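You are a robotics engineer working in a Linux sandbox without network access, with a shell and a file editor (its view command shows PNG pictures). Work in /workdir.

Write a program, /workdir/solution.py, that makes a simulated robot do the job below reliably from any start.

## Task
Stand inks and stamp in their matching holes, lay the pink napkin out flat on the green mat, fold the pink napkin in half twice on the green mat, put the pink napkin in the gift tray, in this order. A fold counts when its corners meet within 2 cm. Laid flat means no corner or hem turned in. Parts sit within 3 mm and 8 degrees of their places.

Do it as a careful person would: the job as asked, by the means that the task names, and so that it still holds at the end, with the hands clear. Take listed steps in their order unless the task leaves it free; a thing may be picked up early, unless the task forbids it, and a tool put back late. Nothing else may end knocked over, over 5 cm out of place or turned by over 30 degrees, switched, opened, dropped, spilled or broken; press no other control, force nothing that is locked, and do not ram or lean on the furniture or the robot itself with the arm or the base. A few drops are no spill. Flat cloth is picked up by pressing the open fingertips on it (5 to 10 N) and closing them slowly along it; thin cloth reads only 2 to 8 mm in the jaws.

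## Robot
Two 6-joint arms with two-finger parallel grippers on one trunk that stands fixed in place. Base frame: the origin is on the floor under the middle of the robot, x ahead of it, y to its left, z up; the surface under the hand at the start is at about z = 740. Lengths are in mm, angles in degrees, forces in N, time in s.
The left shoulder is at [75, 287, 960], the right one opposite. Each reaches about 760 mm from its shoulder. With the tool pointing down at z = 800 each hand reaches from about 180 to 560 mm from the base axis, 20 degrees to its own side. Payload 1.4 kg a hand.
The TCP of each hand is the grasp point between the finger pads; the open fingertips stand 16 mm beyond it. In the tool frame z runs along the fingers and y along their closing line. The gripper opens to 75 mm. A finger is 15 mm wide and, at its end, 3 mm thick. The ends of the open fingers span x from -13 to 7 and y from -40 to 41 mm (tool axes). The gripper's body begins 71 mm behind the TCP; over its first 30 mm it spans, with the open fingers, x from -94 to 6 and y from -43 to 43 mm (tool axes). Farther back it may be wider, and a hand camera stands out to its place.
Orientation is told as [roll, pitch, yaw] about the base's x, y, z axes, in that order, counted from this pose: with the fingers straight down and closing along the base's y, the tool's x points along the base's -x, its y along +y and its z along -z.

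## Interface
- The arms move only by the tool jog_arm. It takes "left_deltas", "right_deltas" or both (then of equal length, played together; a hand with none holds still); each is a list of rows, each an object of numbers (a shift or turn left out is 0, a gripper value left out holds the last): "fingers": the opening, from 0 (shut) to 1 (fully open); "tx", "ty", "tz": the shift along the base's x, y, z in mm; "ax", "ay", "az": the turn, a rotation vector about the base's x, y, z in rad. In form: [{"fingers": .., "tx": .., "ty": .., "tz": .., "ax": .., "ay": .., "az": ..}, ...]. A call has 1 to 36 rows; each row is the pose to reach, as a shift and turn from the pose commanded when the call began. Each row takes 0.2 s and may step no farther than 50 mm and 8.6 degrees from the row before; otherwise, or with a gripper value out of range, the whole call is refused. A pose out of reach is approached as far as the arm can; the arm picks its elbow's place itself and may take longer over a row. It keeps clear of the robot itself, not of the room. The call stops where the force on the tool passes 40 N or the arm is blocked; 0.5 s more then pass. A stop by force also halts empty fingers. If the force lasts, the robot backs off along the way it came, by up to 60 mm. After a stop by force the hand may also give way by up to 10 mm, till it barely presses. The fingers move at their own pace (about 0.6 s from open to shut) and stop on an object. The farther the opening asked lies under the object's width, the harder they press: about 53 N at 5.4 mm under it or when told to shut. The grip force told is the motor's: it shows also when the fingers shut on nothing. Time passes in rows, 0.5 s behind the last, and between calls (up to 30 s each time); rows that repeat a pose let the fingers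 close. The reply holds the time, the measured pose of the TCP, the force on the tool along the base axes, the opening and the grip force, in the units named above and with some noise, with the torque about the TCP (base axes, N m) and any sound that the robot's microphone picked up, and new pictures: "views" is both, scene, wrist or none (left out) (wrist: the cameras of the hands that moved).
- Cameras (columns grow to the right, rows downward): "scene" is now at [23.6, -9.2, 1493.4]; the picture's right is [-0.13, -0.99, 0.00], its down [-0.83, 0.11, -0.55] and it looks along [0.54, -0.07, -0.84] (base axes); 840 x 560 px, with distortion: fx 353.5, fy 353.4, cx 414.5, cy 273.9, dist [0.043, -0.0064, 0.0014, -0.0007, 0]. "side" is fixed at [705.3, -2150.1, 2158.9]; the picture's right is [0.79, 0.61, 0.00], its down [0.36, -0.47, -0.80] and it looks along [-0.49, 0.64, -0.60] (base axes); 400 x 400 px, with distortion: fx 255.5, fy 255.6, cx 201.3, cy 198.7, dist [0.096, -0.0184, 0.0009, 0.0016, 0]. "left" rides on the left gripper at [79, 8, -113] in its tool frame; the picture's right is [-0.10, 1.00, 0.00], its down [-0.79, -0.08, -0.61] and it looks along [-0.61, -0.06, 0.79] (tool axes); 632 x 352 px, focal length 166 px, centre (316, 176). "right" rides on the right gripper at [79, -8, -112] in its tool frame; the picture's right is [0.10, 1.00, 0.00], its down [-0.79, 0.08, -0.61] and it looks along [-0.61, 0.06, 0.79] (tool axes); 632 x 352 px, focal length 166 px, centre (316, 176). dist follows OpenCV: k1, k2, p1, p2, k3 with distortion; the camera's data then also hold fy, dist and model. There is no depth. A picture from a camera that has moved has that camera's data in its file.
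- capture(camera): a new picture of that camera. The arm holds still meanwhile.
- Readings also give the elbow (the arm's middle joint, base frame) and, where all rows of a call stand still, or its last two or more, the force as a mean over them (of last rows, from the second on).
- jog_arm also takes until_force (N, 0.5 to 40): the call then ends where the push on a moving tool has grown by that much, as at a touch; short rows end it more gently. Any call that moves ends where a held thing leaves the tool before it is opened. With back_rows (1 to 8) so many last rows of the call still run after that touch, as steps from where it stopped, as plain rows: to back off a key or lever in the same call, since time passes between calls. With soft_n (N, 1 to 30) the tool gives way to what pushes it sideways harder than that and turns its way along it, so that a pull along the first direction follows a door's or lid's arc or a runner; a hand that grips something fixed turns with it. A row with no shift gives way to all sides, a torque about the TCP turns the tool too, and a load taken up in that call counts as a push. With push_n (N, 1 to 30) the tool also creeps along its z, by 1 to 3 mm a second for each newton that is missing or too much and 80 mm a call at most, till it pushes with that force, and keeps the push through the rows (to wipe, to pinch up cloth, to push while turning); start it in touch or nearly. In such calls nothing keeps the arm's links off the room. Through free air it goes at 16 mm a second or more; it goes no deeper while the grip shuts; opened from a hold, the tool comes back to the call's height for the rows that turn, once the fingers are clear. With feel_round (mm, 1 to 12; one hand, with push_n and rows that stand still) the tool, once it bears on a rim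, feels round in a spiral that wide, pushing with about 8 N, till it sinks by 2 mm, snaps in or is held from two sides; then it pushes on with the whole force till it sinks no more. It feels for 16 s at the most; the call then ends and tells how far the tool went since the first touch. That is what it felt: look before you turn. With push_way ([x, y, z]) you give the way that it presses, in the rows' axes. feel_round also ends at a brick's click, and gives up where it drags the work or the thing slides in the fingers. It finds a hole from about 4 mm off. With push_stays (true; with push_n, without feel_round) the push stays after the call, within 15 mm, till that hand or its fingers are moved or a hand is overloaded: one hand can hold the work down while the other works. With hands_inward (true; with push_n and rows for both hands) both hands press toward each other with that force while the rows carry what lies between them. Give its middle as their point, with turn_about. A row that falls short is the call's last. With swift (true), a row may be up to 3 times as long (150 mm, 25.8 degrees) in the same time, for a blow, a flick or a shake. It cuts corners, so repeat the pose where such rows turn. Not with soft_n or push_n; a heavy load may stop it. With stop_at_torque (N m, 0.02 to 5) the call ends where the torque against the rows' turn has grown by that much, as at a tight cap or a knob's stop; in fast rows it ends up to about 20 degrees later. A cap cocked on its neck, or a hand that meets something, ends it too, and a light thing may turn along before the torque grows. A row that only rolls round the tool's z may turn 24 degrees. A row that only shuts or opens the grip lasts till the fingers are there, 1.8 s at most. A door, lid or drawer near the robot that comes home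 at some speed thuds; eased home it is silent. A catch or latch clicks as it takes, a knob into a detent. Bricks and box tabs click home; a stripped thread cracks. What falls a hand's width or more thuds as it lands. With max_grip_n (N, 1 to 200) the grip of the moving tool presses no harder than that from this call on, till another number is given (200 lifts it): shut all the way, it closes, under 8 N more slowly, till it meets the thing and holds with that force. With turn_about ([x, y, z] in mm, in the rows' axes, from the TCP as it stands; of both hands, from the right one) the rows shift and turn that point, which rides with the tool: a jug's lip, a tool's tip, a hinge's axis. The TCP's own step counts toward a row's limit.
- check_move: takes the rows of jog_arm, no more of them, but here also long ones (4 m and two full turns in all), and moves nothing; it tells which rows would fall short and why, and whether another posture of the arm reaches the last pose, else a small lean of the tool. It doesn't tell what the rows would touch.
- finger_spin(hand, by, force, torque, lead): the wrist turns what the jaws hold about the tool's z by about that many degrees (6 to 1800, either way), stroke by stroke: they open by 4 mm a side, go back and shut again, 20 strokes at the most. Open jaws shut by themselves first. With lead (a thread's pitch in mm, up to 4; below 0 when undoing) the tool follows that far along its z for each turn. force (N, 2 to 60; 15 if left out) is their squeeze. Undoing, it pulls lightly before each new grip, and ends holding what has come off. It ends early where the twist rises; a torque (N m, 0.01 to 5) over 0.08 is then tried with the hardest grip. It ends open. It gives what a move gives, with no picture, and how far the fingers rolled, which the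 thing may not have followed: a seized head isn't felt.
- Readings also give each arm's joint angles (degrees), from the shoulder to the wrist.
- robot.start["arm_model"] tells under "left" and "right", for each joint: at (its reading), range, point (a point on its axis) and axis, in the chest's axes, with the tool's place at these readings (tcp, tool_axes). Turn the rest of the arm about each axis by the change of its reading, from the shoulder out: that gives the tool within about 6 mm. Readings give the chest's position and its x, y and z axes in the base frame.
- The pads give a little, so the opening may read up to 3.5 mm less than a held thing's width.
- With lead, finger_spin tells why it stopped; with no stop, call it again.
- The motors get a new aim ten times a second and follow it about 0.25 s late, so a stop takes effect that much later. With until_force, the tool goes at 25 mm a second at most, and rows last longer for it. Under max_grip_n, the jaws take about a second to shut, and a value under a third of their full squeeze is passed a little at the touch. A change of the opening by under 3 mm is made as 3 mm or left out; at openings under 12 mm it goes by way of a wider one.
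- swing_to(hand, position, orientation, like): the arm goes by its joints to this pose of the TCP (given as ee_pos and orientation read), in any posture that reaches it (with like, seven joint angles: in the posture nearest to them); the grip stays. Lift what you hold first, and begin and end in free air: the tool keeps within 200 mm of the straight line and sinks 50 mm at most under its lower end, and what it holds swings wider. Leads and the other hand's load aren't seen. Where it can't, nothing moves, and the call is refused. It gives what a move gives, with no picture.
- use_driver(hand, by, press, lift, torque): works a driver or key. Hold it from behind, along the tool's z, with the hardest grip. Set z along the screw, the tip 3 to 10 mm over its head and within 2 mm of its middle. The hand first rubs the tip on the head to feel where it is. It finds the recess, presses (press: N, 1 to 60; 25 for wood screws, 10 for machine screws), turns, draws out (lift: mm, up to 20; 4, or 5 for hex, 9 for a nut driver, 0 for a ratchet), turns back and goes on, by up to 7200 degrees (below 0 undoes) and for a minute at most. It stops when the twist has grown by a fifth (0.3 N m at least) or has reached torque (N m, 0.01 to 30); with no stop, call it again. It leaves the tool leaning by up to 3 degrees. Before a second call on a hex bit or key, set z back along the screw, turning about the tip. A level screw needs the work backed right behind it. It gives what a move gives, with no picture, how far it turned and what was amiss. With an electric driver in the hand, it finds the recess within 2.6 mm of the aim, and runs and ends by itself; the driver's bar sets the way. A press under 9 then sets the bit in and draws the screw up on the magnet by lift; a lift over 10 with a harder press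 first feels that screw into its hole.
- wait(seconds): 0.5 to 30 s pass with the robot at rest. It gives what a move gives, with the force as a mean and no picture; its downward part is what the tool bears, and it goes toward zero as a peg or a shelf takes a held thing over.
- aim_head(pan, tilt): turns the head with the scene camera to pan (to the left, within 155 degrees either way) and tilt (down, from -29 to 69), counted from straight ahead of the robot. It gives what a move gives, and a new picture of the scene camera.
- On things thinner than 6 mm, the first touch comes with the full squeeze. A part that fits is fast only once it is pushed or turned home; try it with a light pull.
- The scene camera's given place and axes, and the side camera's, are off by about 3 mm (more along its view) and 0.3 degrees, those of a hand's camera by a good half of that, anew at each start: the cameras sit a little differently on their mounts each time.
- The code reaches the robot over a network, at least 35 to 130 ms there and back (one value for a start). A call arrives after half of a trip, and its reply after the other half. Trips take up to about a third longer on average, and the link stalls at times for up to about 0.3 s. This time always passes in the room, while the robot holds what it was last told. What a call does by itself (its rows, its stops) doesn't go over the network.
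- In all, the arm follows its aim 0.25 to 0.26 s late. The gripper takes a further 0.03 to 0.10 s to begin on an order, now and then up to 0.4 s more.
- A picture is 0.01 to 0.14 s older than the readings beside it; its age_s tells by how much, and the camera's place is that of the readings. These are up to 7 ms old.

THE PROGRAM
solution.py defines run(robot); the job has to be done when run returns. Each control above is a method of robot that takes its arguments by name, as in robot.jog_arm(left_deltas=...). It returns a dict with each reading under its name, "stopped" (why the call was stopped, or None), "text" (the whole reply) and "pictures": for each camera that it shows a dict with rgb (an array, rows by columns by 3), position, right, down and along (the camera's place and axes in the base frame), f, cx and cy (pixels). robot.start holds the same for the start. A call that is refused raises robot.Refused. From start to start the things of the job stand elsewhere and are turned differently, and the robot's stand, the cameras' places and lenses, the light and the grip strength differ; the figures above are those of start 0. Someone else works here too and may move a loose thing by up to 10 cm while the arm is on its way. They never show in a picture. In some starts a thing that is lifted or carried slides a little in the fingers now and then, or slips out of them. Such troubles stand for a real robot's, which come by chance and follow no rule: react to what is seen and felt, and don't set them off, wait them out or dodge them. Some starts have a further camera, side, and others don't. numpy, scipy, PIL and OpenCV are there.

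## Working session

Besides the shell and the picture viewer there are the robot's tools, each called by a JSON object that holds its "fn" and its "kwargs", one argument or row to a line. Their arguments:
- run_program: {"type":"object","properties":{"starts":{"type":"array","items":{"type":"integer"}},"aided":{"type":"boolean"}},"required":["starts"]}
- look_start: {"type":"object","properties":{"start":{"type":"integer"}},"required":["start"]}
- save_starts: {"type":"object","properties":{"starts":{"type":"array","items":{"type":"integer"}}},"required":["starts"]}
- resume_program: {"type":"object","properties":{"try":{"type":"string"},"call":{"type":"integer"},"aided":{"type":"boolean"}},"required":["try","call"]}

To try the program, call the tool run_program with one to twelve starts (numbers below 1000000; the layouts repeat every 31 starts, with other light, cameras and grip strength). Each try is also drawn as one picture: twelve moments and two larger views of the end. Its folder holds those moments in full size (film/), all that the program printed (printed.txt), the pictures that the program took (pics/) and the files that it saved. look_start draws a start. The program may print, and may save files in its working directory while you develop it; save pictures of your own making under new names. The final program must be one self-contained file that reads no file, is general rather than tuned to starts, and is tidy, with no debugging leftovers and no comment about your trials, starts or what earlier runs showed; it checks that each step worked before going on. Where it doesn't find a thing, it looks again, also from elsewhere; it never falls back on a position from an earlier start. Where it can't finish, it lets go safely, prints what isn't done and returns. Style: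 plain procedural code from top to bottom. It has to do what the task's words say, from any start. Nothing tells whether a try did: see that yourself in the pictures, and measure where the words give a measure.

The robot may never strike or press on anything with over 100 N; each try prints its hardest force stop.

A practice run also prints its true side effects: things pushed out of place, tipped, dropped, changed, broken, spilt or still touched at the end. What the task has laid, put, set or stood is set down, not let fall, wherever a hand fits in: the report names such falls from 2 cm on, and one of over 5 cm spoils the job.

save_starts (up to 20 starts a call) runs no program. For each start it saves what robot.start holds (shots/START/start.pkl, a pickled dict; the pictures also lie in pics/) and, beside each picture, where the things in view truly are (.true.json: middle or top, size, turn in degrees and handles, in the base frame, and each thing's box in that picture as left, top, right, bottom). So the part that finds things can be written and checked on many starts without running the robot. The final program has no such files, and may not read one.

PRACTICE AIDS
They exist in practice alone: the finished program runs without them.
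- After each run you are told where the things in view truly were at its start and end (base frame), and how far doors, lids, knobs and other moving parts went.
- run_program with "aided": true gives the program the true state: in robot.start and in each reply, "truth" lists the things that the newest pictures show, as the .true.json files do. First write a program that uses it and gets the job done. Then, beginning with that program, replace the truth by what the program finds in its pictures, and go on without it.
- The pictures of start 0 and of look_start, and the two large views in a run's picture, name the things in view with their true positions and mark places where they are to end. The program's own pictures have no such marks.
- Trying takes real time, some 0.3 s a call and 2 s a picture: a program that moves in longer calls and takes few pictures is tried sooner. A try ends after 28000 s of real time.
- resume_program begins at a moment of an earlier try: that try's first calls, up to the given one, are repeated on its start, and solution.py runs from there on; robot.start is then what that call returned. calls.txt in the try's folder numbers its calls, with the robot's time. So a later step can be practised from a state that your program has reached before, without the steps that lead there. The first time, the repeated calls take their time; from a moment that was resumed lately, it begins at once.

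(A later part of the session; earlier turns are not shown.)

```bash
cd /workdir/dev; cat p3_parts.py
```

```text
# ---------------------------------------------------------------- keeping clear of things

WALL_FROM_MAT = 545.0
TRUNK_X = 165.0
TRUNK_Z = 842.0
CAMERA = np.array([79.0, 0.0, -112.0])
# Balls that make up an arm with its joints at zero, as (x, y, z, radius), for each link from the shoulder out.
ARM_BALLS = ([], [(73, 0, 1139, 58)], [(95, 0, 1277, 83), (220, 0, 1292, 42)],
             [(322, 0, 1280, 54), (327, 0, 1212, 37), (385, 0, 1208, 38)], [(309, 0, 1179, 30)],
             [(370, 0, 1120, 12), (286, 28, 1115, 14), (286, -28, 1115, 14), (200, 0, 1162, 22), (281, 0, 1070, 12)])


def hand_points(opening):
    """Points on the fingers, the gripper's body and the camera, in the tool's axes."""
    points = [(7 - share * (20 + 0.8 * (TIP - z)), way * (opening / 2 + outer * thick), z)
              for z, thick in ((16, 3), (6, 7), (-4, 11), (-14, 15), (-26, 21), (-40, 30), (-55, 38))
              for share in (0, 0.33, 0.67, 1) for way in (-1, 1) for outer in (0, 1)]
    return np.vstack([points, grid([-94, -70, -45, -20, 6], [-43, -20, 0, 20, 43], [-71]),
                      grid([62, 85, 108], [-26, 0, 26], [-95, -140])])


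def off_tray(S, points):
    """How far points are from the tray, seen from above."""
    return np.linalg.norm(np.maximum(np.abs(to_frame(S['tray'], points)) - TRAY_HALF, 0), axis=-1)


def within_floor(S, points):
    """How far points are inside the walls round the tray's free floor, seen from above."""
    return (FLOOR_HALF - np.abs(to_frame(S['tray'], points) - FLOOR_MIDDLE)).min(-1)


def room(S, side, pose, points, spared=None):
    """How far these points of the hand, and the arm, keep from the table, wall, trunk, tray and standing things."""
    p, R = pose
    body, points = points[:, 2] < -60, points @ R.T + p
    pan, shoulder, elbow, wrist = joints_for(S, side, p, R)[:4]
    link = rot([0, 0, pan]) @ rot([0, shoulder + elbow + wrist, 0])
    motors = p + R @ [-44, 0, -166] + np.array([[105, 0, 0], [0, 0, 74], [0, 0, -50]]) @ link.T
    gaps = [points[body, 2].min() - MAT_Z,
            S['mat'][1] + WALL_FROM_MAT - max(points[:, 1].max(), motors[:, 1].max() + 45),
            np.maximum(points[:, 0] - TRUNK_X, points[:, 2] - TRUNK_Z).min(),
            (np.linalg.norm(points[:, :2] - arm_base(side), axis=1) - np.interp(points[:, 2], (920, 960), (62, 90))).min(),
            np.max([off_tray(S, points), within_floor(S, points), points[:, 2] - RIM_Z + 6], 0).min()]
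    posts = [(*foot[:2], 13, foot[2] + 40) for colour, foot in S['feet'].items() if colour != spared]
    posts += [(*foot[:2], 11.5, foot[2] + 58) for colour, foot in S['feet'].items() if colour != spared]
    for x, y, radius, top in posts + S['heap']:
        gaps.append(np.maximum(np.hypot(points[:, 0] - x, points[:, 1] - y) - radius, points[:, 2] - top).min())
    return min(gaps)


def apart(S, poses):
    """How far the arms keep from each other with the hands in these poses."""
    balls = {}
    for side, pose in poses.items():
        R, t, balls[side] = np.eye(3), np.array([0.0, 300.0 * SIDES[side], 0.0]), []
        for point, axis, angle, link in zip(JOINT_POINTS, JOINT_AXES, joints_for(S, side, *pose), ARM_BALLS):
            turn = rot(axis * angle)
            t, R = R @ (point - turn @ point) + t, R @ turn
            balls[side] += [(*(R @ ball[:3] + t), ball[3]) for ball in link]
    left, right = np.array(balls['left'])[:, None], np.array(balls['right'])
    return (np.linalg.norm((left - right)[..., :3], axis=2) - (left + right)[..., 3]).min()


def strain(S, side, pose, points):
    """The cost of a pose that is near the joints' limits or near other things."""
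    spare = margin(S, side, *pose)
    if spare < 2:
        return np.inf
    gap = room(S, side, pose, points)
    return 0.6 * max(10 - spare, 0) + max(9 - gap, 0) + 20 * max(2 - gap, 0)


def best_grasp(S, side, colour, foot, leans, grips, picking):
    """The cheapest (cost, yaw, lean, grip) for holding a part that stands at foot.  For picking it has to be in sight."""
    bearing = heading(foot[:2] - arm_base(side))
    best = (np.inf, None, None, None)
    for height, size in grips:
        points = hand_points(size + (20 if picking else 8))
        for turn, lean in grid(np.arange(-90, 91, 10), leans):
            cost = abs(turn) / 12 + abs(lean - 12) / 5 + (height - 28) / 2 + 4 * S['setbacks'][colour] * S['dice'].random()
            cost += 4 * max(-SIDES[side] * bearing - 62, 0)
            if cost < best[0]:
                R = tool(bearing + turn, lean)
                low, high = tips_at(foot + UP * height, R), tips_at(foot + UP * (height + 70), R)
                spare = min(margin(S, side, *low), margin(S, side, *high))
                if spare > 3:
                    gap = min(room(S, side, low, points, colour), room(S, side, high, points, colour))
                    cost += 0.6 * max(14 - spare, 0) + 0.8 * max(10 - gap, 0) + 5 * max(3 - gap, 0)
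                    for p in (low[0], high[0])[:2 * picking]:
                        sight = np.linspace(CAMERA, R.T @ (foot - p), 20)[:-2]
                        cost += 1.5 * np.clip(8 - room(S, side, (p, R), sight, colour), 0, 12)
                    best = min(best, (cost, bearing + turn, lean, (height, size)), key=lambda entry: entry[0])
    return best


def round_the_base(side, start, goal):
    """Poses from start to goal on a way that keeps off the arm's own base."""
    way = []
    for share in np.linspace(0, 1, 2 + int(np.linalg.norm(goal[0] - start[0]) / 80))[1:]:
        p, R = between(start, goal, share)
        outward = p[:2] - arm_base(side)
        least = min(300, np.linalg.norm(start[0][:2] - arm_base(side)) + 500 * share,
                    np.linalg.norm(goal[0][:2] - arm_base(side)) + 500 * (1 - share))
        way.append((at(arm_base(side) + unit(outward) * max(np.linalg.norm(outward), least), p[2]), R))
    return way


def travel(S, side, goal, clear=870.0, **options):
    """Takes an empty hand up, across and down to a pose, its fingertips at least this high on the way."""
    start = S['aim'][side]
    first, last = [(at(p, max(p[2], clear - TIP * R[2, 2])), R) for p, R in (start, goal)]
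    way = [first] if start[0][2] < first[0][2] - 5 else []
    if first[0][2] > last[0][2] + 120:
        first = at(0.3 * start[0] + 0.7 * goal[0], last[0][2] + 70), between(start, goal, 0.7)[1]
        way.append(first)
    return move(S, {side: way + round_the_base(side, first, last) + [goal]}, step=42, **options)


def withdraw(S, sides=tuple(SIDES)):
    """Lifts the hands straight up and parks them."""
    paths = {}
    for side in sides:
        p, R = S['aim'][side]
        if np.linalg.norm(p - parked(side)[0]) > 10:
            paths[side] = [(at(p, max(p[2], 880)), R), parked(side)]
    if paths and not move(S, paths, step=44, hold=1):
        park(S, sides)


# ---------------------------------------------------------------- standing the inks and the stamp in their holes

def hole_place(S, colour):
    return from_frame(S['tray'], HOLES[colour], FLOOR_Z)


def look_for_tray(S):
    """Finds the tray, turning the head if need be, and gives the picture."""
    withdraw(S)
    for pan in (None, 20, -20, 0):
        if pan is not None:
            S['robot'].aim_head(pan=pan, tilt=56)
        pic = head_picture(S)
        tray = find_tray(pic, S['mat'][:2] + [-200, 40], S['mat'][:2] + [250, 500])
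        if tray is not None:
            S['tray'] = tray
            S['feet'] = {colour: hole_place(S, colour) for colour in S['placed']}
            return pic
    raise Trouble('the gift tray is not in view')


def sightings(S, pic, colour, least):
    """The places beside the tray where a picture shows this part standing, the likeliest first."""
    return [foot for score, foot in standing_parts(pic, colour, S['mat'][:2] + [-260, -620], S['mat'][:2] + [330, 300])
            if score > least and off_tray(S, foot) > 10
            and sum(np.linalg.norm(foot - wrong) < 15 for wrong in S['not found at'][colour]) < 3]


def note_parts(S, pic):
    """Notes where the picture shows those parts standing whose places are not known."""
    for colour in PARTS:
        if colour not in S['feet'] and (found := sightings(S, pic, colour, 0.15)):
            S['feet'][colour] = found[0]


def seated(S, pic, colour):
    """How well a picture fits the part standing in its hole."""
    near = hole_place(S, colour) + grid(np.arange(-6, 7), np.arange(-6, 7), [0])
    return part_scores(pic, likeness(pic, colour), PARTS[colour], near, np.tile(UP, (len(near), 1))).max()


def survey(S):
    """Looks for the tray, the parts and the napkin's heap with the head camera."""
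    before = S.get('tray')
    pic = look_for_tray(S)
    keep(S, pic, 'survey')  #DEV
    if before is None or np.linalg.norm(S['tray'][:2] - before[:2]) > 35:
        S['tray home'] = S['tray']
    S['placed'] = [colour for colour in PARTS if seated(S, pic, colour) > (0.22 if colour in S['placed'] else 0.4)
                   or colour in S['placed'] and not sightings(S, pic, colour, 0.4)]
    S['feet'] = {colour: hole_place(S, colour) for colour in S['placed']}
    note_parts(S, pic)
    cells = from_frame(S['mat'], grid(np.arange(-220, 380, 30), np.arange(-560, 300, 30)), TABLE_Z + 15)
    pink = sample(cv2.blur(likeness(pic, 'pink'), (7, 7)), project(pic, cells)) > 0.6
    S['heap'] = [(x, y, 22, 795) for x, y, _ in cells[pink]]


def search(S):
    """Looks over the table with the hands' cameras till a part that is not in its hole shows."""
    for side, ahead, aside in (('right', -60, -330), ('right', 60, -300), ('right', 0, -80), ('left', 0, 120), ('left', 0, 330)):
        spot = at(np.maximum(S['mat'][:2] + [ahead, aside], [350, -520]), 900)
        found = reaching(S, side, spot, None, 0)
        if found and travel(S, side, tips_at(spot, tool(*found)), hold=2):
            note_parts(S, hand_picture(S, side))
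        withdraw(S)
        if len(S['feet']) > len(S['placed']):
            return


def sight_part(S, side, colour, foot, reach, least):
    """Where the hand's camera sees the part standing, near a place, or None."""
    pic = hand_picture(S, side)
    keep(S, pic, colour)  #DEV
    found = standing_parts(pic, colour, foot - reach, foot + reach, foot[2])
    say('sight', colour, [(round(float(a), 2), b - foot) for a, b in found[:2]])  #DEV
    if not found or found[0][0] < least:
        return None
    return fit_part(pic, PARTS[colour], found[0][1], UP, np.eye(6)[:2])[0]


def take_part(S, side, colour, yaw, lean, hold):
    """Grips a standing part.  Gives its foot and axis in the tool's axes, or None if it is not in the hand."""
    foot, R, (height, size) = S['feet'][colour], tool(yaw, lean), hold
    if not travel(S, side, tips_at(foot + UP * 85, R), hold=1, fingers={side: size + 20}):
        return None
    seen = sight_part(S, side, colour, foot, 40, 0.24)
    if seen is None or np.linalg.norm(seen - foot) > 20:
        S['not found at'][colour].append(foot)
        return None
    move(S, {side: tips_at(seen + UP * 66, R)}, step=20, hold=1)
    settle(S, [side], 3, 2)
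    if not move(S, {side: tips_at(seen + UP * height, R)}, step=15, hold=1):
        return None
    settle(S, [side], 2, 3)
    seen = sight_part(S, side, colour, seen, 9, 0.13)
    if seen is None:
        return None
    move(S, {side: tips_at(seen + UP * height, R)}, hold=1)
    settle(S, [side], 1.5, 3)
    grip(S, {side: [size + 10, size + 3, 0, 0, 0]}, rows=5)
    say('gripped', width(S, side), miss(S, side))  #DEV
    if not size - 7 < width(S, side) < size + 7:
        grip(S, {side: size + 20})
        return None
    pic = hand_picture(S, side)
    keep(S, pic, 'held')  #DEV
    exact = place_by_mat(pic, S['mat'], False) if off_rim(S['mat'], seen) < 0 else None
    p, R = hand(S, side)
    if exact:
        back = camera_axes(pic) @ camera_axes(exact).T
        p, R = exact['position'] + back.T @ (p - pic['position']), back.T @ R
    seen = at(p + TIP * R[:, 2], MAT_Z if exact else foot[2])
    seen = fit_part(exact or pic, PARTS[colour], seen, UP, np.eye(6)[:2])[0]
    say('held', exact is not None, 'err', truth_error(S, colour, seen), R.T @ (seen - p - TIP * R[:, 2]))  #DEV
    return {'foot': R.T @ (seen - p), 'axis': R.T @ UP, 'width': width(S, side), 'lean': lean, 'from': (seen, yaw)}


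def holding(held, foot, yaw):
    """The hand's pose that has the held part upright with its foot at a point."""
    R = tool(yaw, held['lean'])
    R = rot(np.cross(R @ held['axis'], UP)) @ R
    return foot - R @ held['foot'], R


def still_held(S, side, held):
    return width(S, side) > held['width'] - 8


def carry_part(S, side, colour, held, foot, yaw):
    """Carries the held part to a point, as low as the things on the way allow.  False if it did not get there."""
    start, goal = S['aim'][side], holding(held, foot, yaw)
    ring = np.c_[circle((0, 0), PARTS[colour]['radius'], 8), np.zeros(8)]
    points = np.vstack([hand_points(held['width']), held['foot'] + ring @ start[1]])
    low = (start[0] + start[1] @ held['foot'])[2]
    for z in (758, 785, 820):
        way = [(start[0] + UP * (max(z, foot[2], low) - low), start[1])]
        way += round_the_base(side, way[0], (goal[0] + UP * max(z - foot[2], 0), goal[1]))
        poses = [between(a, b, share) for a, b in zip(way, way[1:]) for share in np.linspace(0.1, 1, 10)]
        if all(room(S, side, pose, points, colour) > 12 for pose in poses[:-1]):
            break
    say('carry at', z)  #DEV
    return (move(S, {side: way[0]}, step=18) and move(S, {side: way[1:] + [goal]}, step=28, hold=1)
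            and still_held(S, side, held))


def let_go(S, side, opening):
    """Opens the fingers a little and lifts them off what they held."""
    grip(S, {side: opening}, rows=4)
    p, R = hand(S, side)
    S['aim'][side] = p, R
    move(S, {side: (p + UP * 50, R)}, step=14)


def set_down(S, side, colour, held, foot, yaw):
    """Stands the held part at a point or, if the way there is barred, where it was taken from."""
    for foot, yaw in ((foot, yaw), held['from'], held['from']):
        if not still_held(S, side, held) or carry_part(S, side, colour, held, foot + UP * 12, yaw):
            break
    if still_held(S, side, held):
        p, R = S['aim'][side]
        move(S, {side: (p - UP * ((p + R @ held['foot'] - foot)[2] + 5), R)}, step=6, hold=2)
        say('set down', miss(S, side))  #DEV
    let_go(S, side, held['width'] + 22)


def elbow_room(S, colour, spots):
    """How far spots on the table are from the tray, the napkin and the other parts."""
    others = [foot[:2] for name, foot in S['feet'].items() if name != colour] + [post[:2] for post in S['heap']]
    return np.min([off_tray(S, spots)] + [np.linalg.norm(spots[:, :2] - other, axis=1) for other in others], 0)


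def hand_over(S, colour, lean, hold):
    """Stands the part on a free spot of the mat where the left hand can take it with this lean, or else nearer to there."""
    foot = S['feet'][colour]
    spots = from_frame(S['mat'], grid(np.arange(-150, 100, 25), np.arange(-175, 176, 25)), MAT_Z)
    far = np.max([np.linalg.norm(spots[:, :2] - arm_base(side), axis=1) for side in SIDES], 0)
    costs = np.maximum(far, 420) + 4 * np.maximum(90 - elbow_room(S, None, spots), 0) + np.maximum(310 - spots[:, 0], 0)
    options = []
    for spot in spots[np.argsort(costs)[:6]]:
        options.append((best_grasp(S, 'left', colour, spot, [lean], [hold], True)[0] + 0.5 * len(options), spot))
    spot = min(options, key=lambda option: option[0])[1]
    options = [(*best_grasp(S, side, colour, foot, np.arange(-36, 62, 6), PARTS[colour]['grips'], True), side) for side in SIDES]
    cost, yaw, lean, hold, side = min(options, key=lambda option: option[0])
    say('hand over', side, colour, spot, cost, yaw, lean, hold)  #DEV
    held = cost < np.inf and take_part(S, side, colour, yaw, lean, hold)
    if not held:
        return False
    spots = spot + grid(np.arange(-150, 51, 25), np.arange(-350, 1, 25), [0])
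    spots = spots[(elbow_room(S, colour, spots) > 50) & (np.abs(off_rim(S['mat'], spots)) > 20) & (spots[:, 0] > TRUNK_X + 75)]
    for spot in sorted(spots, key=lambda other: np.linalg.norm(other - spot)):
        cost, yaw = best_grasp(S, side, colour, spot, [lean], [hold], False)[:2]
        if cost < 30:
            set_down(S, side, colour, held, at(spot, MAT_Z if off_rim(S['mat'], spot) < 0 else TABLE_Z), yaw)
            return True
    set_down(S, side, colour, held, *held['from'])
    return False


def sight_hole(S, colour):
    """The hole's mouth as the left hand's camera sees it, or None."""
    pic = hand_picture(S, 'left')
    keep(S, pic, 'hole')  #DEV
    seen = place_by_tray(pic, S['tray'], S['placed'])
    if seen is None:
        return None
    mouth = from_frame(S['tray'], HOLES[colour], STRIP_Z)
    return pic['position'] + camera_axes(pic) @ camera_axes(seen).T @ (mouth - seen['position'])


def insert_part(S, colour, held, yaw):
    """Dips the tilted part's near edge into the hole, draws it against the wall, rights it and pushes it home."""
    radius = PARTS[colour]['radius']
    ahead, left = at(toward(yaw), 0), at(toward(yaw + 90), 0)

    def tilted(mouth, off, z, tilt):
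        p, R = holding(held, mouth, yaw)
        edge, turn = mouth - radius * ahead, rot(-np.radians(tilt) * left)
        return edge + turn @ (p - edge) + off * ahead + z * UP, turn @ R

    def foot():
        p, R = hand(S, 'left')
        return p + R @ held['foot']

    for pull in (1.5, 2.5, 3.5):
        mouth = sight_hole(S, colour)
        if mouth is None:
            return False
        move(S, {'left': tilted(mouth, 5, 8, 12)}, step=10, turn=4, hold=1)
        settle(S, ['left'], 2, 2)
        mouth = sight_hole(S, colour)
        if mouth is None:
            return False
        move(S, {'left': tilted(mouth, 5, 4, 12)}, hold=1)
        settle(S, ['left'], 1.5, 3)
        fr = np.r_[mouth[:2], np.radians(yaw)]  #DEV
        say('above', to_frame(fr, foot()), (foot() - mouth)[2].round(1), 'true', truth_hole(colour))  #DEV
        move(S, {'left': tilted(mouth, 3, -2, 12)}, step=4, hold=1)
        for count, (z, tilt) in enumerate(((-4, 12), (-8, 12), (-11, 10), (-14, 8), (-17, 5), (-20, 3))):
            if foot()[2] > mouth[2] - 12:
                move(S, {'left': tilted(mouth, -3 - pull * min(count, 4), z, tilt)}, step=4, turn=0.8, hold=1)
                say((z, tilt), to_frame(fr, foot()), (foot() - mouth)[2].round(1), S['reply']['left_force'])  #DEV
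        for row in ((-3, -21, 3), (-1, -27, 0)):
            move(S, {'left': tilted(mouth, *row)}, step=4, turn=0.8, hold=1)
            say(row, to_frame(fr, foot()), (foot() - mouth)[2].round(1), S['reply']['left_force'])  #DEV
        if foot()[2] < mouth[2] - 13 and still_held(S, 'left', held):
            let_go(S, 'left', held['width'] + 10)
            pic = hand_picture(S, 'left')
            keep(S, pic, 'in' + colour); say('seated', colour, seated(S, pic, colour), truth_hole(colour))  #DEV
            return seated(S, pic, colour) > 0.05
        move(S, {'left': holding(held, mouth + UP * 15, yaw)}, step=8, hold=1)
    return False


def stand_part(S, colour):
    """Takes a part one step on: over to the left hand, or into its hole.  False after a setback."""
    hole, foot = hole_place(S, colour), S['feet'][colour]
    cost, yaw, lean, hold = best_grasp(S, 'left', colour, hole, np.arange(-6, 58, 4), PARTS[colour]['grips'], False)
    say('==', colour, hole, cost, yaw, lean, hold, foot)  #DEV
    if cost == np.inf:
        return False
    cost, pick_yaw = best_grasp(S, 'left', colour, foot, [lean], [hold], True)[:2]
    if cost > 30 + 4 * S['setbacks'][colour] or off_rim(S['mat'], foot) > -20:
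        return hand_over(S, colour, lean, hold)
    held = take_part(S, 'left', colour, pick_yaw, lean, hold)
    if held is None:
        return False
    if carry_part(S, 'left', colour, held, at(hole, STRIP_Z + 20), yaw) and insert_part(S, colour, held, yaw):
        S['placed'].append(colour)
        return True
    if width(S, 'left') < held['width'] + 5:
        set_down(S, 'left', colour, held, *held['from'])
    return False


def stand_parts(S):
    """Stands each part in its hole, the hole farthest from the left arm first."""
    S.update({'placed': [], 'setbacks': dict.fromkeys(PARTS, 0), 'not found at': {colour: [] for colour in PARTS}})
    for _ in range(45):
        survey(S)
        if len(S['placed']) == len(PARTS):
            S['heap'] = []
            return
        if len(S['feet']) == len(S['placed']):
            search(S)
        todo = [colour for colour in S['feet'] if colour not in S['placed'] and S['setbacks'][colour] < 8]
        if not todo:
            break
        colour = max(todo, key=lambda name: np.linalg.norm(hole_place(S, name)[:2] - arm_base('left')) - 200 * (S['setbacks'][name] // 3))
        if not stand_part(S, colour):
            S['setbacks'][colour] += 1
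            say('SETBACK', colour)  #DEV
    raise Trouble('not in their holes: ' + ', '.join(colour for colour in PARTS if colour not in S['placed']))
```

```bash
cd /workdir/dev; cat harness.py explib.py build.py; cat log.sh; cat sumr.py; cat mock.py
```

```text
# ---- development harness
import pickle, base64, zlib, time
np.set_printoptions(precision=1, suppress=True, linewidth=200)
DEV = {'calls': 0, 'truth': {}, 'n': 0, 'T0': time.time()}
class Wrap:
    def __init__(self, robot):
        self.r = robot; self.start = robot.start; self.Refused = robot.Refused; self.note(robot.start)
    def note(self, rep):
        for t in rep.get('truth', []) or []:
            DEV['truth'][t['name'] + ('_top' if 'top' in t else '')] = t
        if 't' in rep: DEV['t'] = rep['t']
    def __getattr__(self, name):
        def call(**k):
            if time.time() - DEV['T0'] > DEV.get('limit', 3900): DEV['limit'] = 1e9; raise TimeoutError('dev limit')
            DEV['calls'] += 1
            rep = getattr(self.r, name)(**k); self.note(rep)
            odd = [l for l in rep['text'].split('\n') if not l.startswith(('t:', 'left_', 'right_', 'chest', 'head pan', 'left joints allow', 'right joints allow', 'taken', 'hardest', 'stops so far', 'stopped'))]
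            if odd: print('NOTE', DEV['calls'], odd)
            return rep
        return call
def nap():
    t = DEV['truth'].get('pink napkin'); return np.array(t['own_corners']) if t else np.zeros((4, 3))
def say(*a):
    print('[%d %.0fs r%.0f]' % (DEV['calls'], DEV.get('t', 0), time.time() - DEV['T0']), *a)
def naplog(tag):
    t = DEV['truth'].get('pink napkin')
    if t: say(tag, 'open', t['lies_open'], 'top', t['top_z'], np.array(t['own_corners']).astype(int).tolist(), {k: v for k, v in t.items() if k not in ('name', 'centre', 'corners', 'top_z', 'own_corners', 'lies_open', 'box')} or '')
def keep(S, pic, tag=''):
    DEV['n'] += 1
    pickle.dump((pic, dict(DEV['truth']), {s: hand(S, s) for s in SIDES}, {s: width(S, s) for s in SIDES}, S.get('mat')), open('p%03d_%s_%s.pkl' % (DEV['calls'], pic.get('side', 'head'), tag), 'wb'))
    return pic
def checkpoint(S, tag):
    d = {k: v for k, v in S.items() if k not in ('robot', 'reply')}
    pickle.dump((d, DEV['calls'], DEV['truth']), open('ck_%s.pkl' % tag, 'wb')); say('checkpoint', tag)
def restore(robot):
    d, DEV['calls'], DEV['truth'] = pickle.loads(zlib.decompress(base64.b64decode(RESUME)))
    robot = Wrap(robot)
    S = dict(d, robot=robot, reply=robot.start)
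    if 't' not in robot.start:
        S['reply'] = robot.wait(seconds=0.5)
    return S
RESUME = None
def leads(S): return {s: np.degrees(S['command'][s] - joints_read(S, s)).round(1).tolist() for s in SIDES}
NAMES = dict(blue='blue ink bottle', red='red ink bottle', yellow='yellow ink bottle', green='green ink bottle', brown='snowflake stamp')
def truth_error(S, colour, foot):
    T = DEV['truth']
    if NAMES[colour] not in T: return None
    return foot[:2] - T[NAMES[colour]]['centre'][:2] - S['mat'][:2] + T['green mat_top']['top'][:2], T[NAMES[colour]]['tilt']
def truth_hole(colour):
    T = DEV['truth']
    if NAMES[colour] not in T: return None
    t, b = T['gift tray'], T[NAMES[colour]]
    return b['centre'][:2] - from_frame(np.r_[t['centre'][:2], np.radians(t['yaw'])], HOLES[colour], 0)[:2], b['foot_top_z'][0], b['tilt']
def corners(S): return nap()[:,:2]+S['mat'][:2]-DEV['truth'].get('green mat_top',{'top':S['mat']})['top'][:2]

import traceback
def flat_errors(S):
    C=nap()[:,:2];return np.array([np.linalg.norm(C[k]-C[k-1]) for k in range(4)]+[np.linalg.norm(C[0]-C[2]),np.linalg.norm(C[1]-C[3])]).astype(int)
def gaps():
    C=nap();return np.array([np.linalg.norm(C[a]-C[b]) for a,b in ((0,1),(2,3),(1,2),(3,0),(0,2),(1,3))]).astype(int)
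def shown(S,tag):
    S['tag']=tag;line=look_at_napkin(S);C=four_corners(line)
    say('RESULT',tag,gaps(),np.linalg.norm(C-np.roll(C,1,0),axis=1).astype(int),np.array(cv2.minAreaRect(np.float32(line))[1]).astype(int),int(area(line)**.5),S.get('F'));return line
def judged(S,line):
    C=four_corners(line);fr=S.get('last',np.zeros(3))
    say('JUDGE',S['tag'],gaps(),'rect',np.array(sorted(cv2.minAreaRect(np.float32(line))[1])).astype(int),'area',int(area(line)**.5),'sides',np.linalg.norm(C-np.roll(C,1,0),axis=1).astype(int),to_frame(fr,corners(S)).T.round().astype(int).tolist(),(nap()[:,2]-742).astype(int))
corners_true = corners
_stand_parts=stand_parts
def stand_parts(S):
    try: _stand_parts(S)
    except Trouble as t: say('PARTS FAILED',t); S['heap']=[]; withdraw(S)
def ask(S,paths):
    rows={}
    for side,poses in paths.items():
        p0,R0=forward(side,S['command'][side]);rows[side+'_deltas']=[]
        for pose in poses:
            p,R=forward(side,joints_for(S,side,*pose))
            rows[side+'_deltas'].append(dict(zip(('tx','ty','tz','ax','ay','az'),map(float,np.r_[p-p0,rotvec(R@R0.T)]))))
    DEV['calls']+=1
    return S['robot'].r.check_move(**rows)['text']
def revive(robot,call):
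    S=restore(robot);DEV['calls']=call
    for side in SIDES: start_afresh(S,side)
    look_for_tray(S);return S
def state(S,tag):
    S['tag']=tag;line=look_at_napkin(S)
    say('STATE',tag,'area %.3f rough %.1f'%(area(line)/312**2,roughness(line)),'depth',depth_in(line,corners(S)).round(),'z',(nap()[:,2]-742).round());return line
def closeup(S,side,xy,yaw=None):
    travel(S,side,aloft(S,side,xy,MAT_Z+25,yaw),hold=1,fingers={side:60});keep(S,hand_picture(S,side),'close')
import sys,base64,zlib,pickle,glob
# build.py exp.py [checkpoint.pkl]
s=''.join(open(f).read() for f in sorted(glob.glob('/workdir/dev/p[0-9]_*.py')))
if sys.argv[1]=='final':
    s=''.join(l for l in s.splitlines(True) if '#DEV' not in l)
else:
    s+=open('/workdir/dev/harness.py').read()+open('/workdir/dev/explib.py').read()
    if len(sys.argv)>2:
        b=open(sys.argv[2],'rb').read()
        s+='RESUME = %r\n'%base64.b64encode(zlib.compress(b)).decode()
        print('resume at call',pickle.loads(b)[1])
    if sys.argv[1]!='dev': s+=open('/workdir/dev/'+sys.argv[1]).read()
compile(s,'solution.py','exec')
open('/workdir/solution.py','w').write(s)
# log.sh N : printed lines of the newest run (or run N)
d=$(ls -d /workdir/runs/${1:-}*_start* | tail -1); echo $d; grep -v '^ *$' $d/printed.txt | sed 's/array//g; s/, dtype=float32//g; s/  */ /g' | cut -c1-${2:-200}
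import sys,glob,re
run=sys.argv[1]
for d in sorted(glob.glob('/workdir/runs/%s_start*'%run),key=lambda s:int(s.split('start')[1])):
    out=[]
    for l in open(d+'/printed.txt'):
        m=re.match(r'\[(\d+) (\d+)s r(\d+)\] (.*)',l)
        if not m:
            if l.startswith('stopped'): out.append('STOP')
            elif l.startswith(('Trouble','Done')): out.append(l.strip()[:30])
            continue
        c,t,r,x=m.groups()
        if x.startswith('checkpoint parts'): out.append('parts@r%s'%r)
        elif x.startswith(('SETBACK','PARTS')): out.append(x[:22])
        elif x.startswith('RESULT'):
            tag=x.split()[1];a,ro=re.search(r'area (\S+) rough (\S+)',x).groups()
            out.append(tag[0]+(str(round(float(ro))) if ro!='inf' else '.%d'%(100*float(a))))
        elif x.startswith('JUDGE'):
            g=sorted(map(int,re.search(r'\[([ \d]+)\]',x).group(1).split()));tag=x.split()[1]
            out.append('<%s %d %s r%s>'%(tag,g[1] if tag=='fold1' else g[-1],'x'.join(re.search(r'rect \[([ \d]+)\]',x).group(1).split()),r))
    print(d.split('start')[1]+':',' '.join(out))
# mock.py checkpoint.pkl head pictures...  : runs solution.py on a perfect robot that shows these pictures in turn
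import sys,pickle,base64,zlib,os,numpy as np
src=open('/workdir/solution.py').read();G={};exec(compile(src,'solution.py','exec'),G)
ck=open(sys.argv[1],'rb').read();G['RESUME']=base64.b64encode(zlib.compress(ck)).decode();S0=pickle.loads(ck)[0]
pics=[pickle.load(open(f,'rb'))[0] for f in sys.argv[2:]];os.chdir('/tmp/x')
Rot=G['Rotation'];DOWN=G['DOWN']
class Mock:
    Refused=ValueError
    def __init__(s):
        s.pose={k:G['forward'](k,S0['command'][k]) for k in ('left','right')};s.w=dict(left=75,right=75);s.t=0;s.start=s.reply()
    def reply(s):
        r={'t':s.t,'stopped':None,'text':'t: 0','pictures':{k:s.pic(k) for k in s.pose}}
        for k,(p,R) in s.pose.items():
            r[k+'_ee_pos']=list(p);r[k+'_orientation']=list(Rot.from_matrix(R@DOWN).as_euler('xyz',degrees=True));r[k+'_width']=s.w[k];r[k+'_force']=[0,0,0];r[k+"_joint angles"]=[0]*7
        return r
    def pic(s,k):
        p,R=s.pose[k];A=R@np.array([[0,1,0],[-.79,0,-.61],[-.61,0,.79]]).T
        return dict(rgb=np.zeros((352,632,3),np.uint8),position=p+R@[79,0,-112],right=A[:,0],down=A[:,1],along=A[:,2],f=166,cx=316,cy=176)
    def swing_to(s,**k): return s.reply()
    def jog_arm(s,**k):
        for side in s.pose:
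            rows=k.get(side+'_deltas')
            if not rows: continue
            p0,R0=last=s.pose[side];assert len(rows)<=36
            for r in rows:
                p=p0+[r.get(a,0) for a in('tx','ty','tz')];R=G['rot']([r.get(a,0) for a in('ax','ay','az')])@R0
                assert np.linalg.norm(p-last[0])<=(150 if k.get("swift") else 50) and np.degrees(np.linalg.norm(G['rotvec'](R@last[1].T)))<=(25.8 if k.get("swift") else 8.6)
                last=p,R
                if 'fingers' in r: s.w[side]=max(75*r['fingers'],1.5)
            s.pose[side]=last;n=len(rows)
            if os.environ.get('V'): print('   ',side,n,(p+16*R[:,2]).round(),np.degrees(G['inverse'](side,p,R)).round(),s.w[side])
        s.t+=0.2*n+0.6;return s.reply()
    def wait(s,**k): return s.reply()
    def aim_head(s,**k): return s.capture()
    def capture(s,**k):
        r=s.reply();r['pictures']={'scene':G['nudged'](pics.pop(0) if len(pics)>1 else pics[0],-S0['head error'])};return r
G['run'](Mock())
```

```bash
cd /workdir; grep -v '^ *$' runs/070_start19/printed.txt | sed 's/array//g; s/  */ /g' | cut -c1-220 | head -70; ls runs/070_start19 | head -40
```

```text
[28 55s r48] checkpoint ready
[29 55s r51] == brown [579.8 194. 745. ] 2.4 -11.5286068331578 14.0 (32, 23) [ 261.6 -346.3 741. ]
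[29 55s r51] hand over right brown [329.8 -1.6 742. ] 5.333333333333334 -52.929495069542696 12.0 (32, 23)
[31 60s r55] sight brown [(0.61, ([ 0.2, -2. , 0. ])), (0.18, ([-11.5, 12. , 0. ]))]
[37 66s r59] sight brown [(0.58, ([ 0. , -0.5, 0. ]))]
[40 70s r63] gripped 21.6 [-1.1 -0.5 0.3]
[41 71s r64] held False err (([-2. , -1.1]), 2) [ 6.4 0.5 31.7]
[41 71s r64] carry at 785
[44 80s r75] set down [ 1.3 -2.4 5.7]
[48 86s r81] == brown [579.8 194. 745. ] 2.4 -11.5286068331578 14.0 (32, 23) [331.6 -6.4 741. ]
[50 91s r85] sight brown [(0.53, ([ 0.9, -6.5, 0. ])), (0.18, ([-10.5, 9.5, 0. ]))]
[58 100s r92] sight brown [(0.57, ([ 1.5, -1. , 0. ]))]
[60 103s r95] gripped 21.0 [-0.6 -0.6 0. ]
[61 104s r96] held True err (([0.2, 0.9]), 1) [10.1 0.5 27.5]
[61 104s r96] carry at 758
[71 117s r112] above [ 4. -0.1] 7.3 true (([-0.6, 1.5]), 769.0, 12)
[73 120s r115] (-4, 12) [-0.3 0.2] -2.7 [11.3, -2.4, -1.6]
[74 121s r116] (-8, 12) [-1.1 0. ] -2.7 [8.2, -1.3, -1.7]
[75 122s r117] (-11, 10) [-3.8 -1.1] -10.5 [-11.3, 3.1, 0.0]
[76 124s r119] (-14, 8) [-4.4 0.2] -12.9 [-11.1, 2.5, 0.8]
[77 126s r123] (-3, -21, 3) [-5.5 0. ] -20.5 [-15.5, 3.0, 1.4]
[78 128s r125] (-1, -27, 0) [-5.2 -0.3] -21.4 [-17.3, 3.6, 3.0]
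[81 132s r129] seated brown 0.26408923 (([0.4, 0.5]), 746.0, 0)
[83 135s r134] == green [541.4 173. 745. ] 5.285347792959177 25.22351927560706 14.0 (28, 26) [ 286.7 -403.3 741. ]
[83 135s r134] hand over right green [329.8 -1.6 742. ] 0.0 -24.492504653038214 12.0 (28, 26)
[85 140s r137] sight green [(0.63, ([-0.4, -3. , 0. ]))]
[90 145s r142] sight green [(0.51, ([-0.8, 1.6, 0. ]))]
[93 149s r145] gripped 24.1 [ 2. -1.4 1.6]
[94 150s r147] held False err (([-1.8, -1.6]), 0) [ 9.1 0.3 28.4]
[94 150s r147] carry at 820
[97 159s r158] set down [1.2 0.2 6.5]
[101 165s r166] == green [541.4 172.9 745. ] 5.285347792959177 25.212392924587085 14.0 (28, 26) [331. -4.2 741. ]
[103 171s r170] sight green [(0.74, ([ 1.9, -4.2, 0. ])), (0.18, ([-8.9, 9.6, 0. ]))]
[111 179s r179] sight green [(0.63, ([ 1. , -0.5, 0. ]))]
[116 185s r184] gripped 24.1 [-1.2 0.3 -0.6]
[117 186s r186] held True err (([-0.5, 1.2]), 0) [ 7.8 -0. 24. ]
[117 186s r186] carry at 758
[127 199s r206] above [0.2 3.1] 2.5 true (([-5. , 0.9]), 765.0, 11)
[129 202s r209] (-4, 12) [-2. 1.6] -5.1 [9.3, -2.9, -1.3]
[130 203s r210] (-8, 12) [-2. 1.7] -9.7 [10.4, -3.1, -1.9]
[131 204s r212] (-11, 10) [-5.4 1.6] -9.2 [-9.7, 3.1, 1.8]
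[132 206s r214] (-14, 8) [-6.1 0.7] -14.0 [-11.2, 4.7, 1.2]
[133 208s r217] (-3, -21, 3) [-6.6 1.1] -20.1 [-12.7, 3.4, 1.2]
[134 210s r219] (-1, -27, 0) [-6.7 1.7] -21.5 [-13.7, 2.4, 3.8]
[137 214s r223] seated green 0.37271675 (([1.2, 0.5]), 746.0, 0)
[139 217s r229] == yellow [503.9 149.5 745. ] 5.902469163911961 21.269861218539962 18.0 (28, 26) [ 382.9 -308.3 741. ]
[139 217s r229] hand over right yellow [329.8 -1.6 742. ] 0.0 -1.478011372195663 12.0 (28, 26)
[141 221s r234] sight yellow [(0.72, ([ 0.2, -1.8, 0. ])), (0.13, ([-17.3, -2.2, 0. ]))]
[148 229s r240] sight yellow [(0.61, ([-1.8, 0.6, 0. ]))]
[151 233s r243] gripped 24.4 [-0.9 -0.4 -0.9]
[152 234s r245] held False err (([-1.5, -0.6]), 0) [ 4.3 0.2 26.8]
[152 234s r245] carry at 758
[155 239s r254] set down [-3.3 -2. 7.2]
[159 246s r262] == yellow [503.9 149.5 745. ] 5.902469163911961 21.269861218539962 18.0 (28, 26) [325.4 -5.4 741. ]
[161 251s r266] sight yellow [(0.78, ([ 3.5, -5.6, 0. ])), (0.17, ([-8. , 9.5, 0. ]))]
[168 258s r272] sight yellow [(0.55, ([1.4, 0.1, 0. ]))]
[170 261s r276] gripped 24.1 [-0.9 -0.9 0.2]
[171 262s r277] held True err (([0.2, 0.7]), 0) [10.7 0.1 22.8]
[171 262s r277] carry at 758
[181 275s r290] above [ 5. -1.1] 7.7 true (([ 0.4, -0.8]), 770.0, 12)
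[183 278s r292] (-4, 12) [-1.8 0.9] -4.6 [7.3, -1.0, -2.5]
[184 279s r294] (-8, 12) [-1.6 0.8] -6.8 [6.2, -1.7, -0.4]
[185 280s r295] (-11, 10) [-4.2 0.5] -9.5 [-8.2, 3.6, 1.1]
[186 282s r299] (-14, 8) [-5.1 0.3] -11.8 [-9.6, 4.4, 0.8]
[187 283s r301] (-17, 5) [-7.3 -0. ] -16.2 [-8.6, 3.5, 0.8]
[188 285s r303] (-3, -21, 3) [-6.9 0.2] -20.4 [-11.0, 3.4, 1.9]
[189 286s r305] (-1, -27, 0) [-7.1 0.6] -21.9 [-12.3, 3.6, 4.0]
[192 290s r309] seated yellow 0.4692956 (([1. , 0.1]), 746.0, 0)
[194 293s r313] == red [464.3 126.9 745. ] 6.118681126292511 26.821425818242393 14.0 (28, 26) [ 222.9 -220.3 741. ]
[194 293s r314] hand over right red [329.8 -1.6 742. ] 5.773359907843144 26.085129105699757 -12.0 (28, 26)
calls.txt
ck_flat1034.pkl
ck_flat1120.pkl
ck_flat1186.pkl
ck_flat794.pkl
ck_flat984.pkl
ck_folded1011.pkl
ck_folded1063.pkl
ck_folded1150.pkl
ck_folded824.pkl
ck_folded861.pkl
ck_parts.pkl
ck_ready.pkl
film
film.png
p029_head_survey.pkl
p031_right_brown.pkl
p037_right_brown.pkl
p041_right_held.pkl
p048_head_survey.pkl
p050_left_brown.pkl
p058_left_brown.pkl
p061_left_held.pkl
p064_left_hole.pkl
p068_left_hole.pkl
p081_left_inbrown.pkl
p083_head_survey.pkl
p085_right_green.pkl
p090_right_green.pkl
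p094_right_held.pkl
p1011_head_fold1.pkl
p1012_head_fold1.pkl
p101_head_survey.pkl
p1034_head_spread.pkl
p103_left_green.pkl
p1040_left_centre.pkl
p1041_right_centre.pkl
p1063_head_fold1.pkl
p1064_head_fold1.pkl
p1085_head_spread.pkl
```

```bash
cd /workdir; python3 dev/sumr.py 070; cat dev/t31.py dev/t33.py dev/t34.py 2>/dev/null | head -150
```

```text
0: parts@r472 N.25 o.30 o.66 STOP o.68 o.67 o.63 STOP o38 s8 p6 <fold1 28 159x320 r1950> <fold2 255 163x264 r2072> f22 s5 <fold1 14 159x320 r2383> <fold2 249 165x263 r2504> f.43 o.45 o.28 o.64
1: parts@r506 N.27 o.28 o.34 STOP o.40 o.36 STOP o.36 STOP o.63 o.79 s22 p12 p14 s15 p12 p12 p11 s13 p11 p12 p11 s12 p12 p11 p11 o.71 o.70 STOP STOP
3: parts@r482 N.24 o.78 s4 <fold1 3 159x318 r909> STOP <fold2 44 159x164 r1121> f.24 o32 s22 p19 p18 STOP s19 p18 p18 STOP STOP s19 p18 p18 STOP s23 p24 p19 o18 s20 p18 p16 STOP s19 p17 p15 s17 p16 p15 s15 p16 p16 STOP o15 s15 p16 p15 s16 p15 p15 s17 p14 p15 s16 p16 p15 o16 s16 p15 p15 STOP s16 Trouble: the napkin does not c
4: parts@r498 N.28 o35 STOP STOP s9 p6 <fold1 8 158x319 r1171> <fold2 112 137x159 r1349> f.16 o.47 s.47 s8 p5 <fold1 6 161x318 r1960> <fold2 32 120x159 r2117> f.15 STOP o22 s16 p18 p11 p8 <fold1 294 309x318 r2701> f26 s10 p8 <fold1 22 162x318 r2922> <fold2 282 166x280 r3044> f.42 o.39 o.68 STOP s18
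5: SETBACK brown parts@r521 N.33 o.68 s26 p22 p21 STOP s24 p28 p28 s20 p21 p19 STOP STOP s21 p15 p8 <fold1 8 160x317 r1599> <fold2 102 153x162 r1807> f.23 o.33 o.33 o.79 STOP STOP s.77 s.76 o.39 STOP o33 s40 s14 p7 <fold1 9 161x317 r3380> <fold2 98 143x155 r3686> f.18
8: parts@r522 N.33 STOP o.33 o26 s33 s51 STOP STOP o.71 o.70 STOP s11 p12 p10 p12 s12 p12 p11 p11 s15 p9 p9 <fold1 13 160x319 r2013> <fold2 243 167x255 r2143> f.25 o.22 o.28 o.43 STOP o.18 o42 s24 p31 p29 s30 p5 <fold1 26 158x318 r3600> <fold2 45 167x177 r3841> f.27 STOP STOP
9: parts@r477 N.20 o.24 STOP o.24 STOP o.70 o.41 STOP o.43 o.43 STOP o.75 o.78 s13 p10 p8 <fold1 22 159x321 r2100> <fold2 108 164x166 r2286> f.26 o.78 s8 p6 <fold1 295 301x321 r2866> f25 s8 p7 STOP <fold1 296 301x321 r3046> f25 s8 p8 p7 <fold1 9 160x317 r3300> <fold2 17 159x163 r3524> <tray 17 164x167 r3640> <home 17 165x167 r3674> Done.
12: parts@r513 N.29 o50 STOP s7 p6 STOP <fold1 307 315x320 r956> f25 s7 p5 <fold1 8 159x319 r1165> <fold2 33 166x169 r1352> f.26 o.41 o.77 s33 STOP s25 p11 p12 p10 s5 <fold1 15 161x318 r2566> <fold2 210 197x253 r2760> f.34 STOP o.28 o47 STOP s10 p4 <fold1 18 156x320 r3649> <fold2 36 160x163 r3866> f.24
16: parts@r464 N.28 o.20 o32 s6 p5 <fold1 310 309x318 r1131> f24 s14 p6 <fold1 6 161x320 r1352> <fold2 98 129x147 r1566> f.14 o62 s25 p21 p20 s18 p20 p21 s21 p20 p20 s22 p19 p19 o51 s19 p18 p18 s22 p18 p17 STOP s23 p17 p18 STOP s18 p18 p18 STOP o.79 s46 STOP STOP
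17: parts@r522 N.22 o.56 o.56 STOP STOP o.59 o42 s40 s46 o.66 STOP o.66 STOP STOP o50 s.22 o.60 o27 s52 s53 o24 STOP STOP
18: SETBACK brown parts@r477 N.28 o.29 o.45 STOP o.45 STOP o.77 o.78 o.52 o.52 STOP o.55 STOP STOP s9 p9 p8 <fold1 9 162x319 r2039> <fold2 263 172x286 r2202> f.36 STOP o.60 o.60 o.75 STOP STOP o.47 STOP o44 STOP s47
19: STOP SETBACK blue SETBACK blue SETBACK blue SETBACK blue SETBACK blue SETBACK blue SETBACK blue SETBACK blue PARTS FAILED not in th parts@r575 N.27 o.26 STOP STOP STOP STOP o.33 o.33 STOP STOP o.62 o.68 s17 p16 p14 s10 p6 <fold1 5 161x318 r2553> <fold2 78 184x184 r2756> f.28 o44 STOP s46 s10 p8 p8 <fold1 289 310x320 r3307> f28 STOP s6 <fold1 293 307x321 r3478> f31 s7 p11 p9 p9 <fold1 286 310x319 r3723> f34 s7 p6 STOP
exec(open('/workdir/dev/lib.py').read())
data=[]
for f in sorted(glob.glob('runs/070*/p*_head_*.pkl')+glob.glob('runs/024*/p*_head_*.pkl')+glob.glob('runs/053*/p*_head_*.pkl')):
    tag=f.split('_')[-1][:-4]
    if tag not in('chord','open','spread','kite',''): continue
    pic,T,H,W,mat=load(f)
    if pic.get('line') is None: continue
    line=pic['line'];off=mat[:2]-T['green mat_top']['top'][:2];C=np.array(T['pink napkin']['own_corners']);C[:,:2]+=off
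    if data and np.abs(data[-1][3]-C).max()<6: continue
    data.append((f,tag,line,C,H['right'][0],mat))
pickle.dump(data,open('/tmp/states.pkl','wb'));print(len(data))
exec(open('/workdir/dev/lib.py').read())
from scipy.optimize import minimize
R=np.load('/tmp/pairs.npy');R=R[R[:,5]>150]
n,a,ok,d1,d2,L,arc,out,inn,a1,a2,b1,b2,r1,r2,ny,first=R.T
P=lambda v:np.maximum(v,0)
F={'angle':np.abs(a1-90)+np.abs(a2-90),'blunt':P(b1-3)+P(b2-3),'runs':P(90-r1)+P(90-r2),'arc+':P(arc-305),'arc-':P(305-arc),'L-':P(300-L),'L+':P(L-315),'out':out,'in':inn,'area':100*(1-a)}
X=np.array(list(F.values())).T
def loss(w): z=w[0]-X@w[1:]/10;return np.sum(np.logaddexp(0,z)-ok*z)
w=minimize(loss,np.r_[3,np.full(len(F),.2)]).x;print(round(w[0],2),{k:round(float(v),2) for k,v in zip(F,w[1:])})
def ev(name,cost,edges):
  for nm,m in (('area<.45',a<.45),('>.45',a>=.45)):
    best=[np.flatnonzero(n==k)[cost[n==k].argmin()] for k in set(n[m])];c=cost[best];o=ok[best]
    print(name,nm,[(t,int(((c<t)&(c>=l)).sum()),int(o[(c<t)&(c>=l)].sum())) for l,t in zip((-99,)+edges,edges+(999,))])
ev('fit',X@w[1:]-10*w[0],(-20,-10,0,10,20))
c=(d1+d2)/2+F['arc+']+0.3*F['arc-']+0.5*P(out)+0.5*inn+F['L+']
ev('simple',c,(25,35,45,55,65,80))
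exec(open('/workdir/dev/lib.py').read())
S0=load('/workdir/runs/045_start2/ck_twice.pkl')[0]
S=dict(S0,mat=np.array([475,100,0.]),model={s:np.zeros(15) for s in SIDES});S=with_tray(S,np.array([450,500,np.pi]))
points=hand_points(70)
def second(c,turn):
    start=np.r_[c,np.radians(turn+90)];best=(999,)
    P=lambda side,aside,t,lean,z:tips_at(from_frame(start,[0,aside],MAT_Z+z),tool(np.degrees(start[2])+t,lean))
    Ls=[(l,max(strain(S,'left',P('left',58,-90,l,z),points) for z in(-6,50))) for l in range(16,41,4)]
    Rs=[(r,t,max(strain(S,'right',P('right',-58,t,r,z),points) for z in(-6,50))) for r in range(0,33,4) for t in(90,84,78)]
    for r,t,b in Rs:
        for l,a in Ls:
            cost=a+b+(l+r)/4+(90-t)/3
            if cost<best[0]:
                cost+=crowding(S,{'left':P('left',58,-90,l,-6),'right':P('right',-58,t,r,-6)});best=min(best,(cost,l,r,t))
    return best
for turn in (-40,-50,-60):
    print('turn',turn,'x->',list(range(380,541,20)))
    for y in range(80,-121,-40):
        print('%5d'%y,' '.join('%13s'%('-' if b[0]>200 else '%d:%d/%d/%d'%b) for b in [second(np.array([x,y]),turn) for x in range(380,541,20)]))
```

```bash
cd /workdir; grep -v '^ *$' runs/070_start19/printed.txt | sed 's/array//g; s/  */ /g' | cut -c1-260 | sed -n 88,130p
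```

```text
[241 361s r384] (-3, -21, 3) [-3.7 1.8] -20.3 [-9.1, 3.4, 1.3]
[242 363s r386] (-1, -27, 0) [-3.8 2.1] -21.9 [-10.6, 4.6, 4.3]
[245 367s r390] seated red 0.37699136 (([1.5, 0.7]), 746.0, 0)
[247 370s r394] == blue [427.2 107.9 745. ] 6.118681126292511 22.384821858107074 14.0 (28, 26) [ 351.7 -400.2 741. ]
[247 370s r394] hand over right blue [329.8 -1.6 742. ] 0.0 -18.956852311485115 12.0 (28, 26)
[249 374s r397] sight blue [(0.67, ([-0.6, -2.9, 0. ])), (0.14, ([-17.2, 1.6, 0. ]))]
[256 382s r403] sight blue [(0.62, ([-0.9, 0.6, 0. ]))]
[259 386s r406] gripped 24.4 [-1.1 1.3 0.2]
[260 386s r407] held False err (([-1.8, -0.6]), 0) [ 4.6 0.2 27.9]
[260 386s r407] carry at 758
stopped: stopped in row 10 (right hand): the held thing left the tool; the commanded pose is now the measured one
[266 396s r419] == blue [427.2 107.9 745. ] 6.118681126292511 22.384821858107074 14.0 (28, 26) [ 315.3 -171.5 741. ]
[268 402s r424] sight blue [(0.41, ([-1. , 12.8, 0. ]))]
[274 408s r430] sight blue [(0.15, ([-3.8, 11.4, 0. ]))]
[277 413s r432] gripped 0.0 [-0.4 1.3 -2.9]
[278 414s r433] SETBACK blue
[280 418s r438] == blue [427.2 107.9 745. ] 6.996229959146838 22.384821858107074 18.0 (28, 26) [ 315.4 -171.3 741. ]
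[282 424s r443] sight blue [(0.42, ([-3.1, 15.1, 0. ]))]
[289 432s r448] sight blue [(0.18, ([-3.2, 11.3, 0. ]))]
[294 437s r453] gripped 0.0 [ 2. -0.7 -0.6]
[295 439s r454] SETBACK blue
[297 443s r459] == blue [427.2 107.9 745. ] 7.93969172741455 32.384821858107074 18.0 (28, 26) [ 315.5 -171.4 741. ]
[299 449s r464] sight blue [(0.25, ([ 9.3, 15.7, 0. ]))]
[305 456s r469] sight blue [(0.16, ([ 1.7, 11.4, 0. ]))]
[310 462s r472] gripped 0.0 [-0.1 2.6 0.9]
[311 463s r473] SETBACK blue
[313 468s r477] == blue [427.2 107.9 745. ] 9.275243005085972 32.384821858107074 22.0 (28, 26) [ 315.3 -171.5 741. ]
[315 473s r481] sight blue [(0.44, ([-3.5, 16.6, 0. ]))]
[323 482s r486] sight blue [(0.16, ([5.6, 6.7, 0. ]))]
[328 488s r490] gripped 0.0 [ 1.5 -3.2 3.6]
[329 489s r490] SETBACK blue
[331 493s r495] == blue [427.2 107.9 745. ] 9.151153889901622 2.384821858107074 26.0 (28, 26) [ 315.4 -171.5 741. ]
[333 498s r500] sight blue [(0.43, ([-3.9, 18. , 0. ])), (0.14, ([13.2, 4.3, 0. ]))]
[341 507s r507] sight blue [(0.1, ([-1.2, 6.2, 0. ]))]
[341 507s r507] SETBACK blue
[343 511s r512] == blue [427.2 107.9 745. ] 8.143530782712864 32.384821858107074 14.0 (28, 26) [ 315.3 -171.5 741. ]
[345 517s r517] sight blue [(0.41, ([-0.6, 12.8, 0. ]))]
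[353 525s r524] sight blue [(0.25, ([-5.6, 11.5, 0. ]))]
[358 532s r529] gripped 0.0 [ 0.5 -2.4 2.6]
[359 533s r530] SETBACK blue
[361 537s r536] == blue [427.2 107.9 745. ] 9.29993307574465 22.384821858107074 26.0 (28, 26) [ 315.2 -171.4 741. ]
[363 542s r540] sight blue [(0.44, ([-3.8, 18.5, 0. ])), (0.15, ([13.3, 4.6, 0. ]))]
[371 551s r547] sight blue [(0.11, ([-1.9, 5.4, 0. ]))]
```

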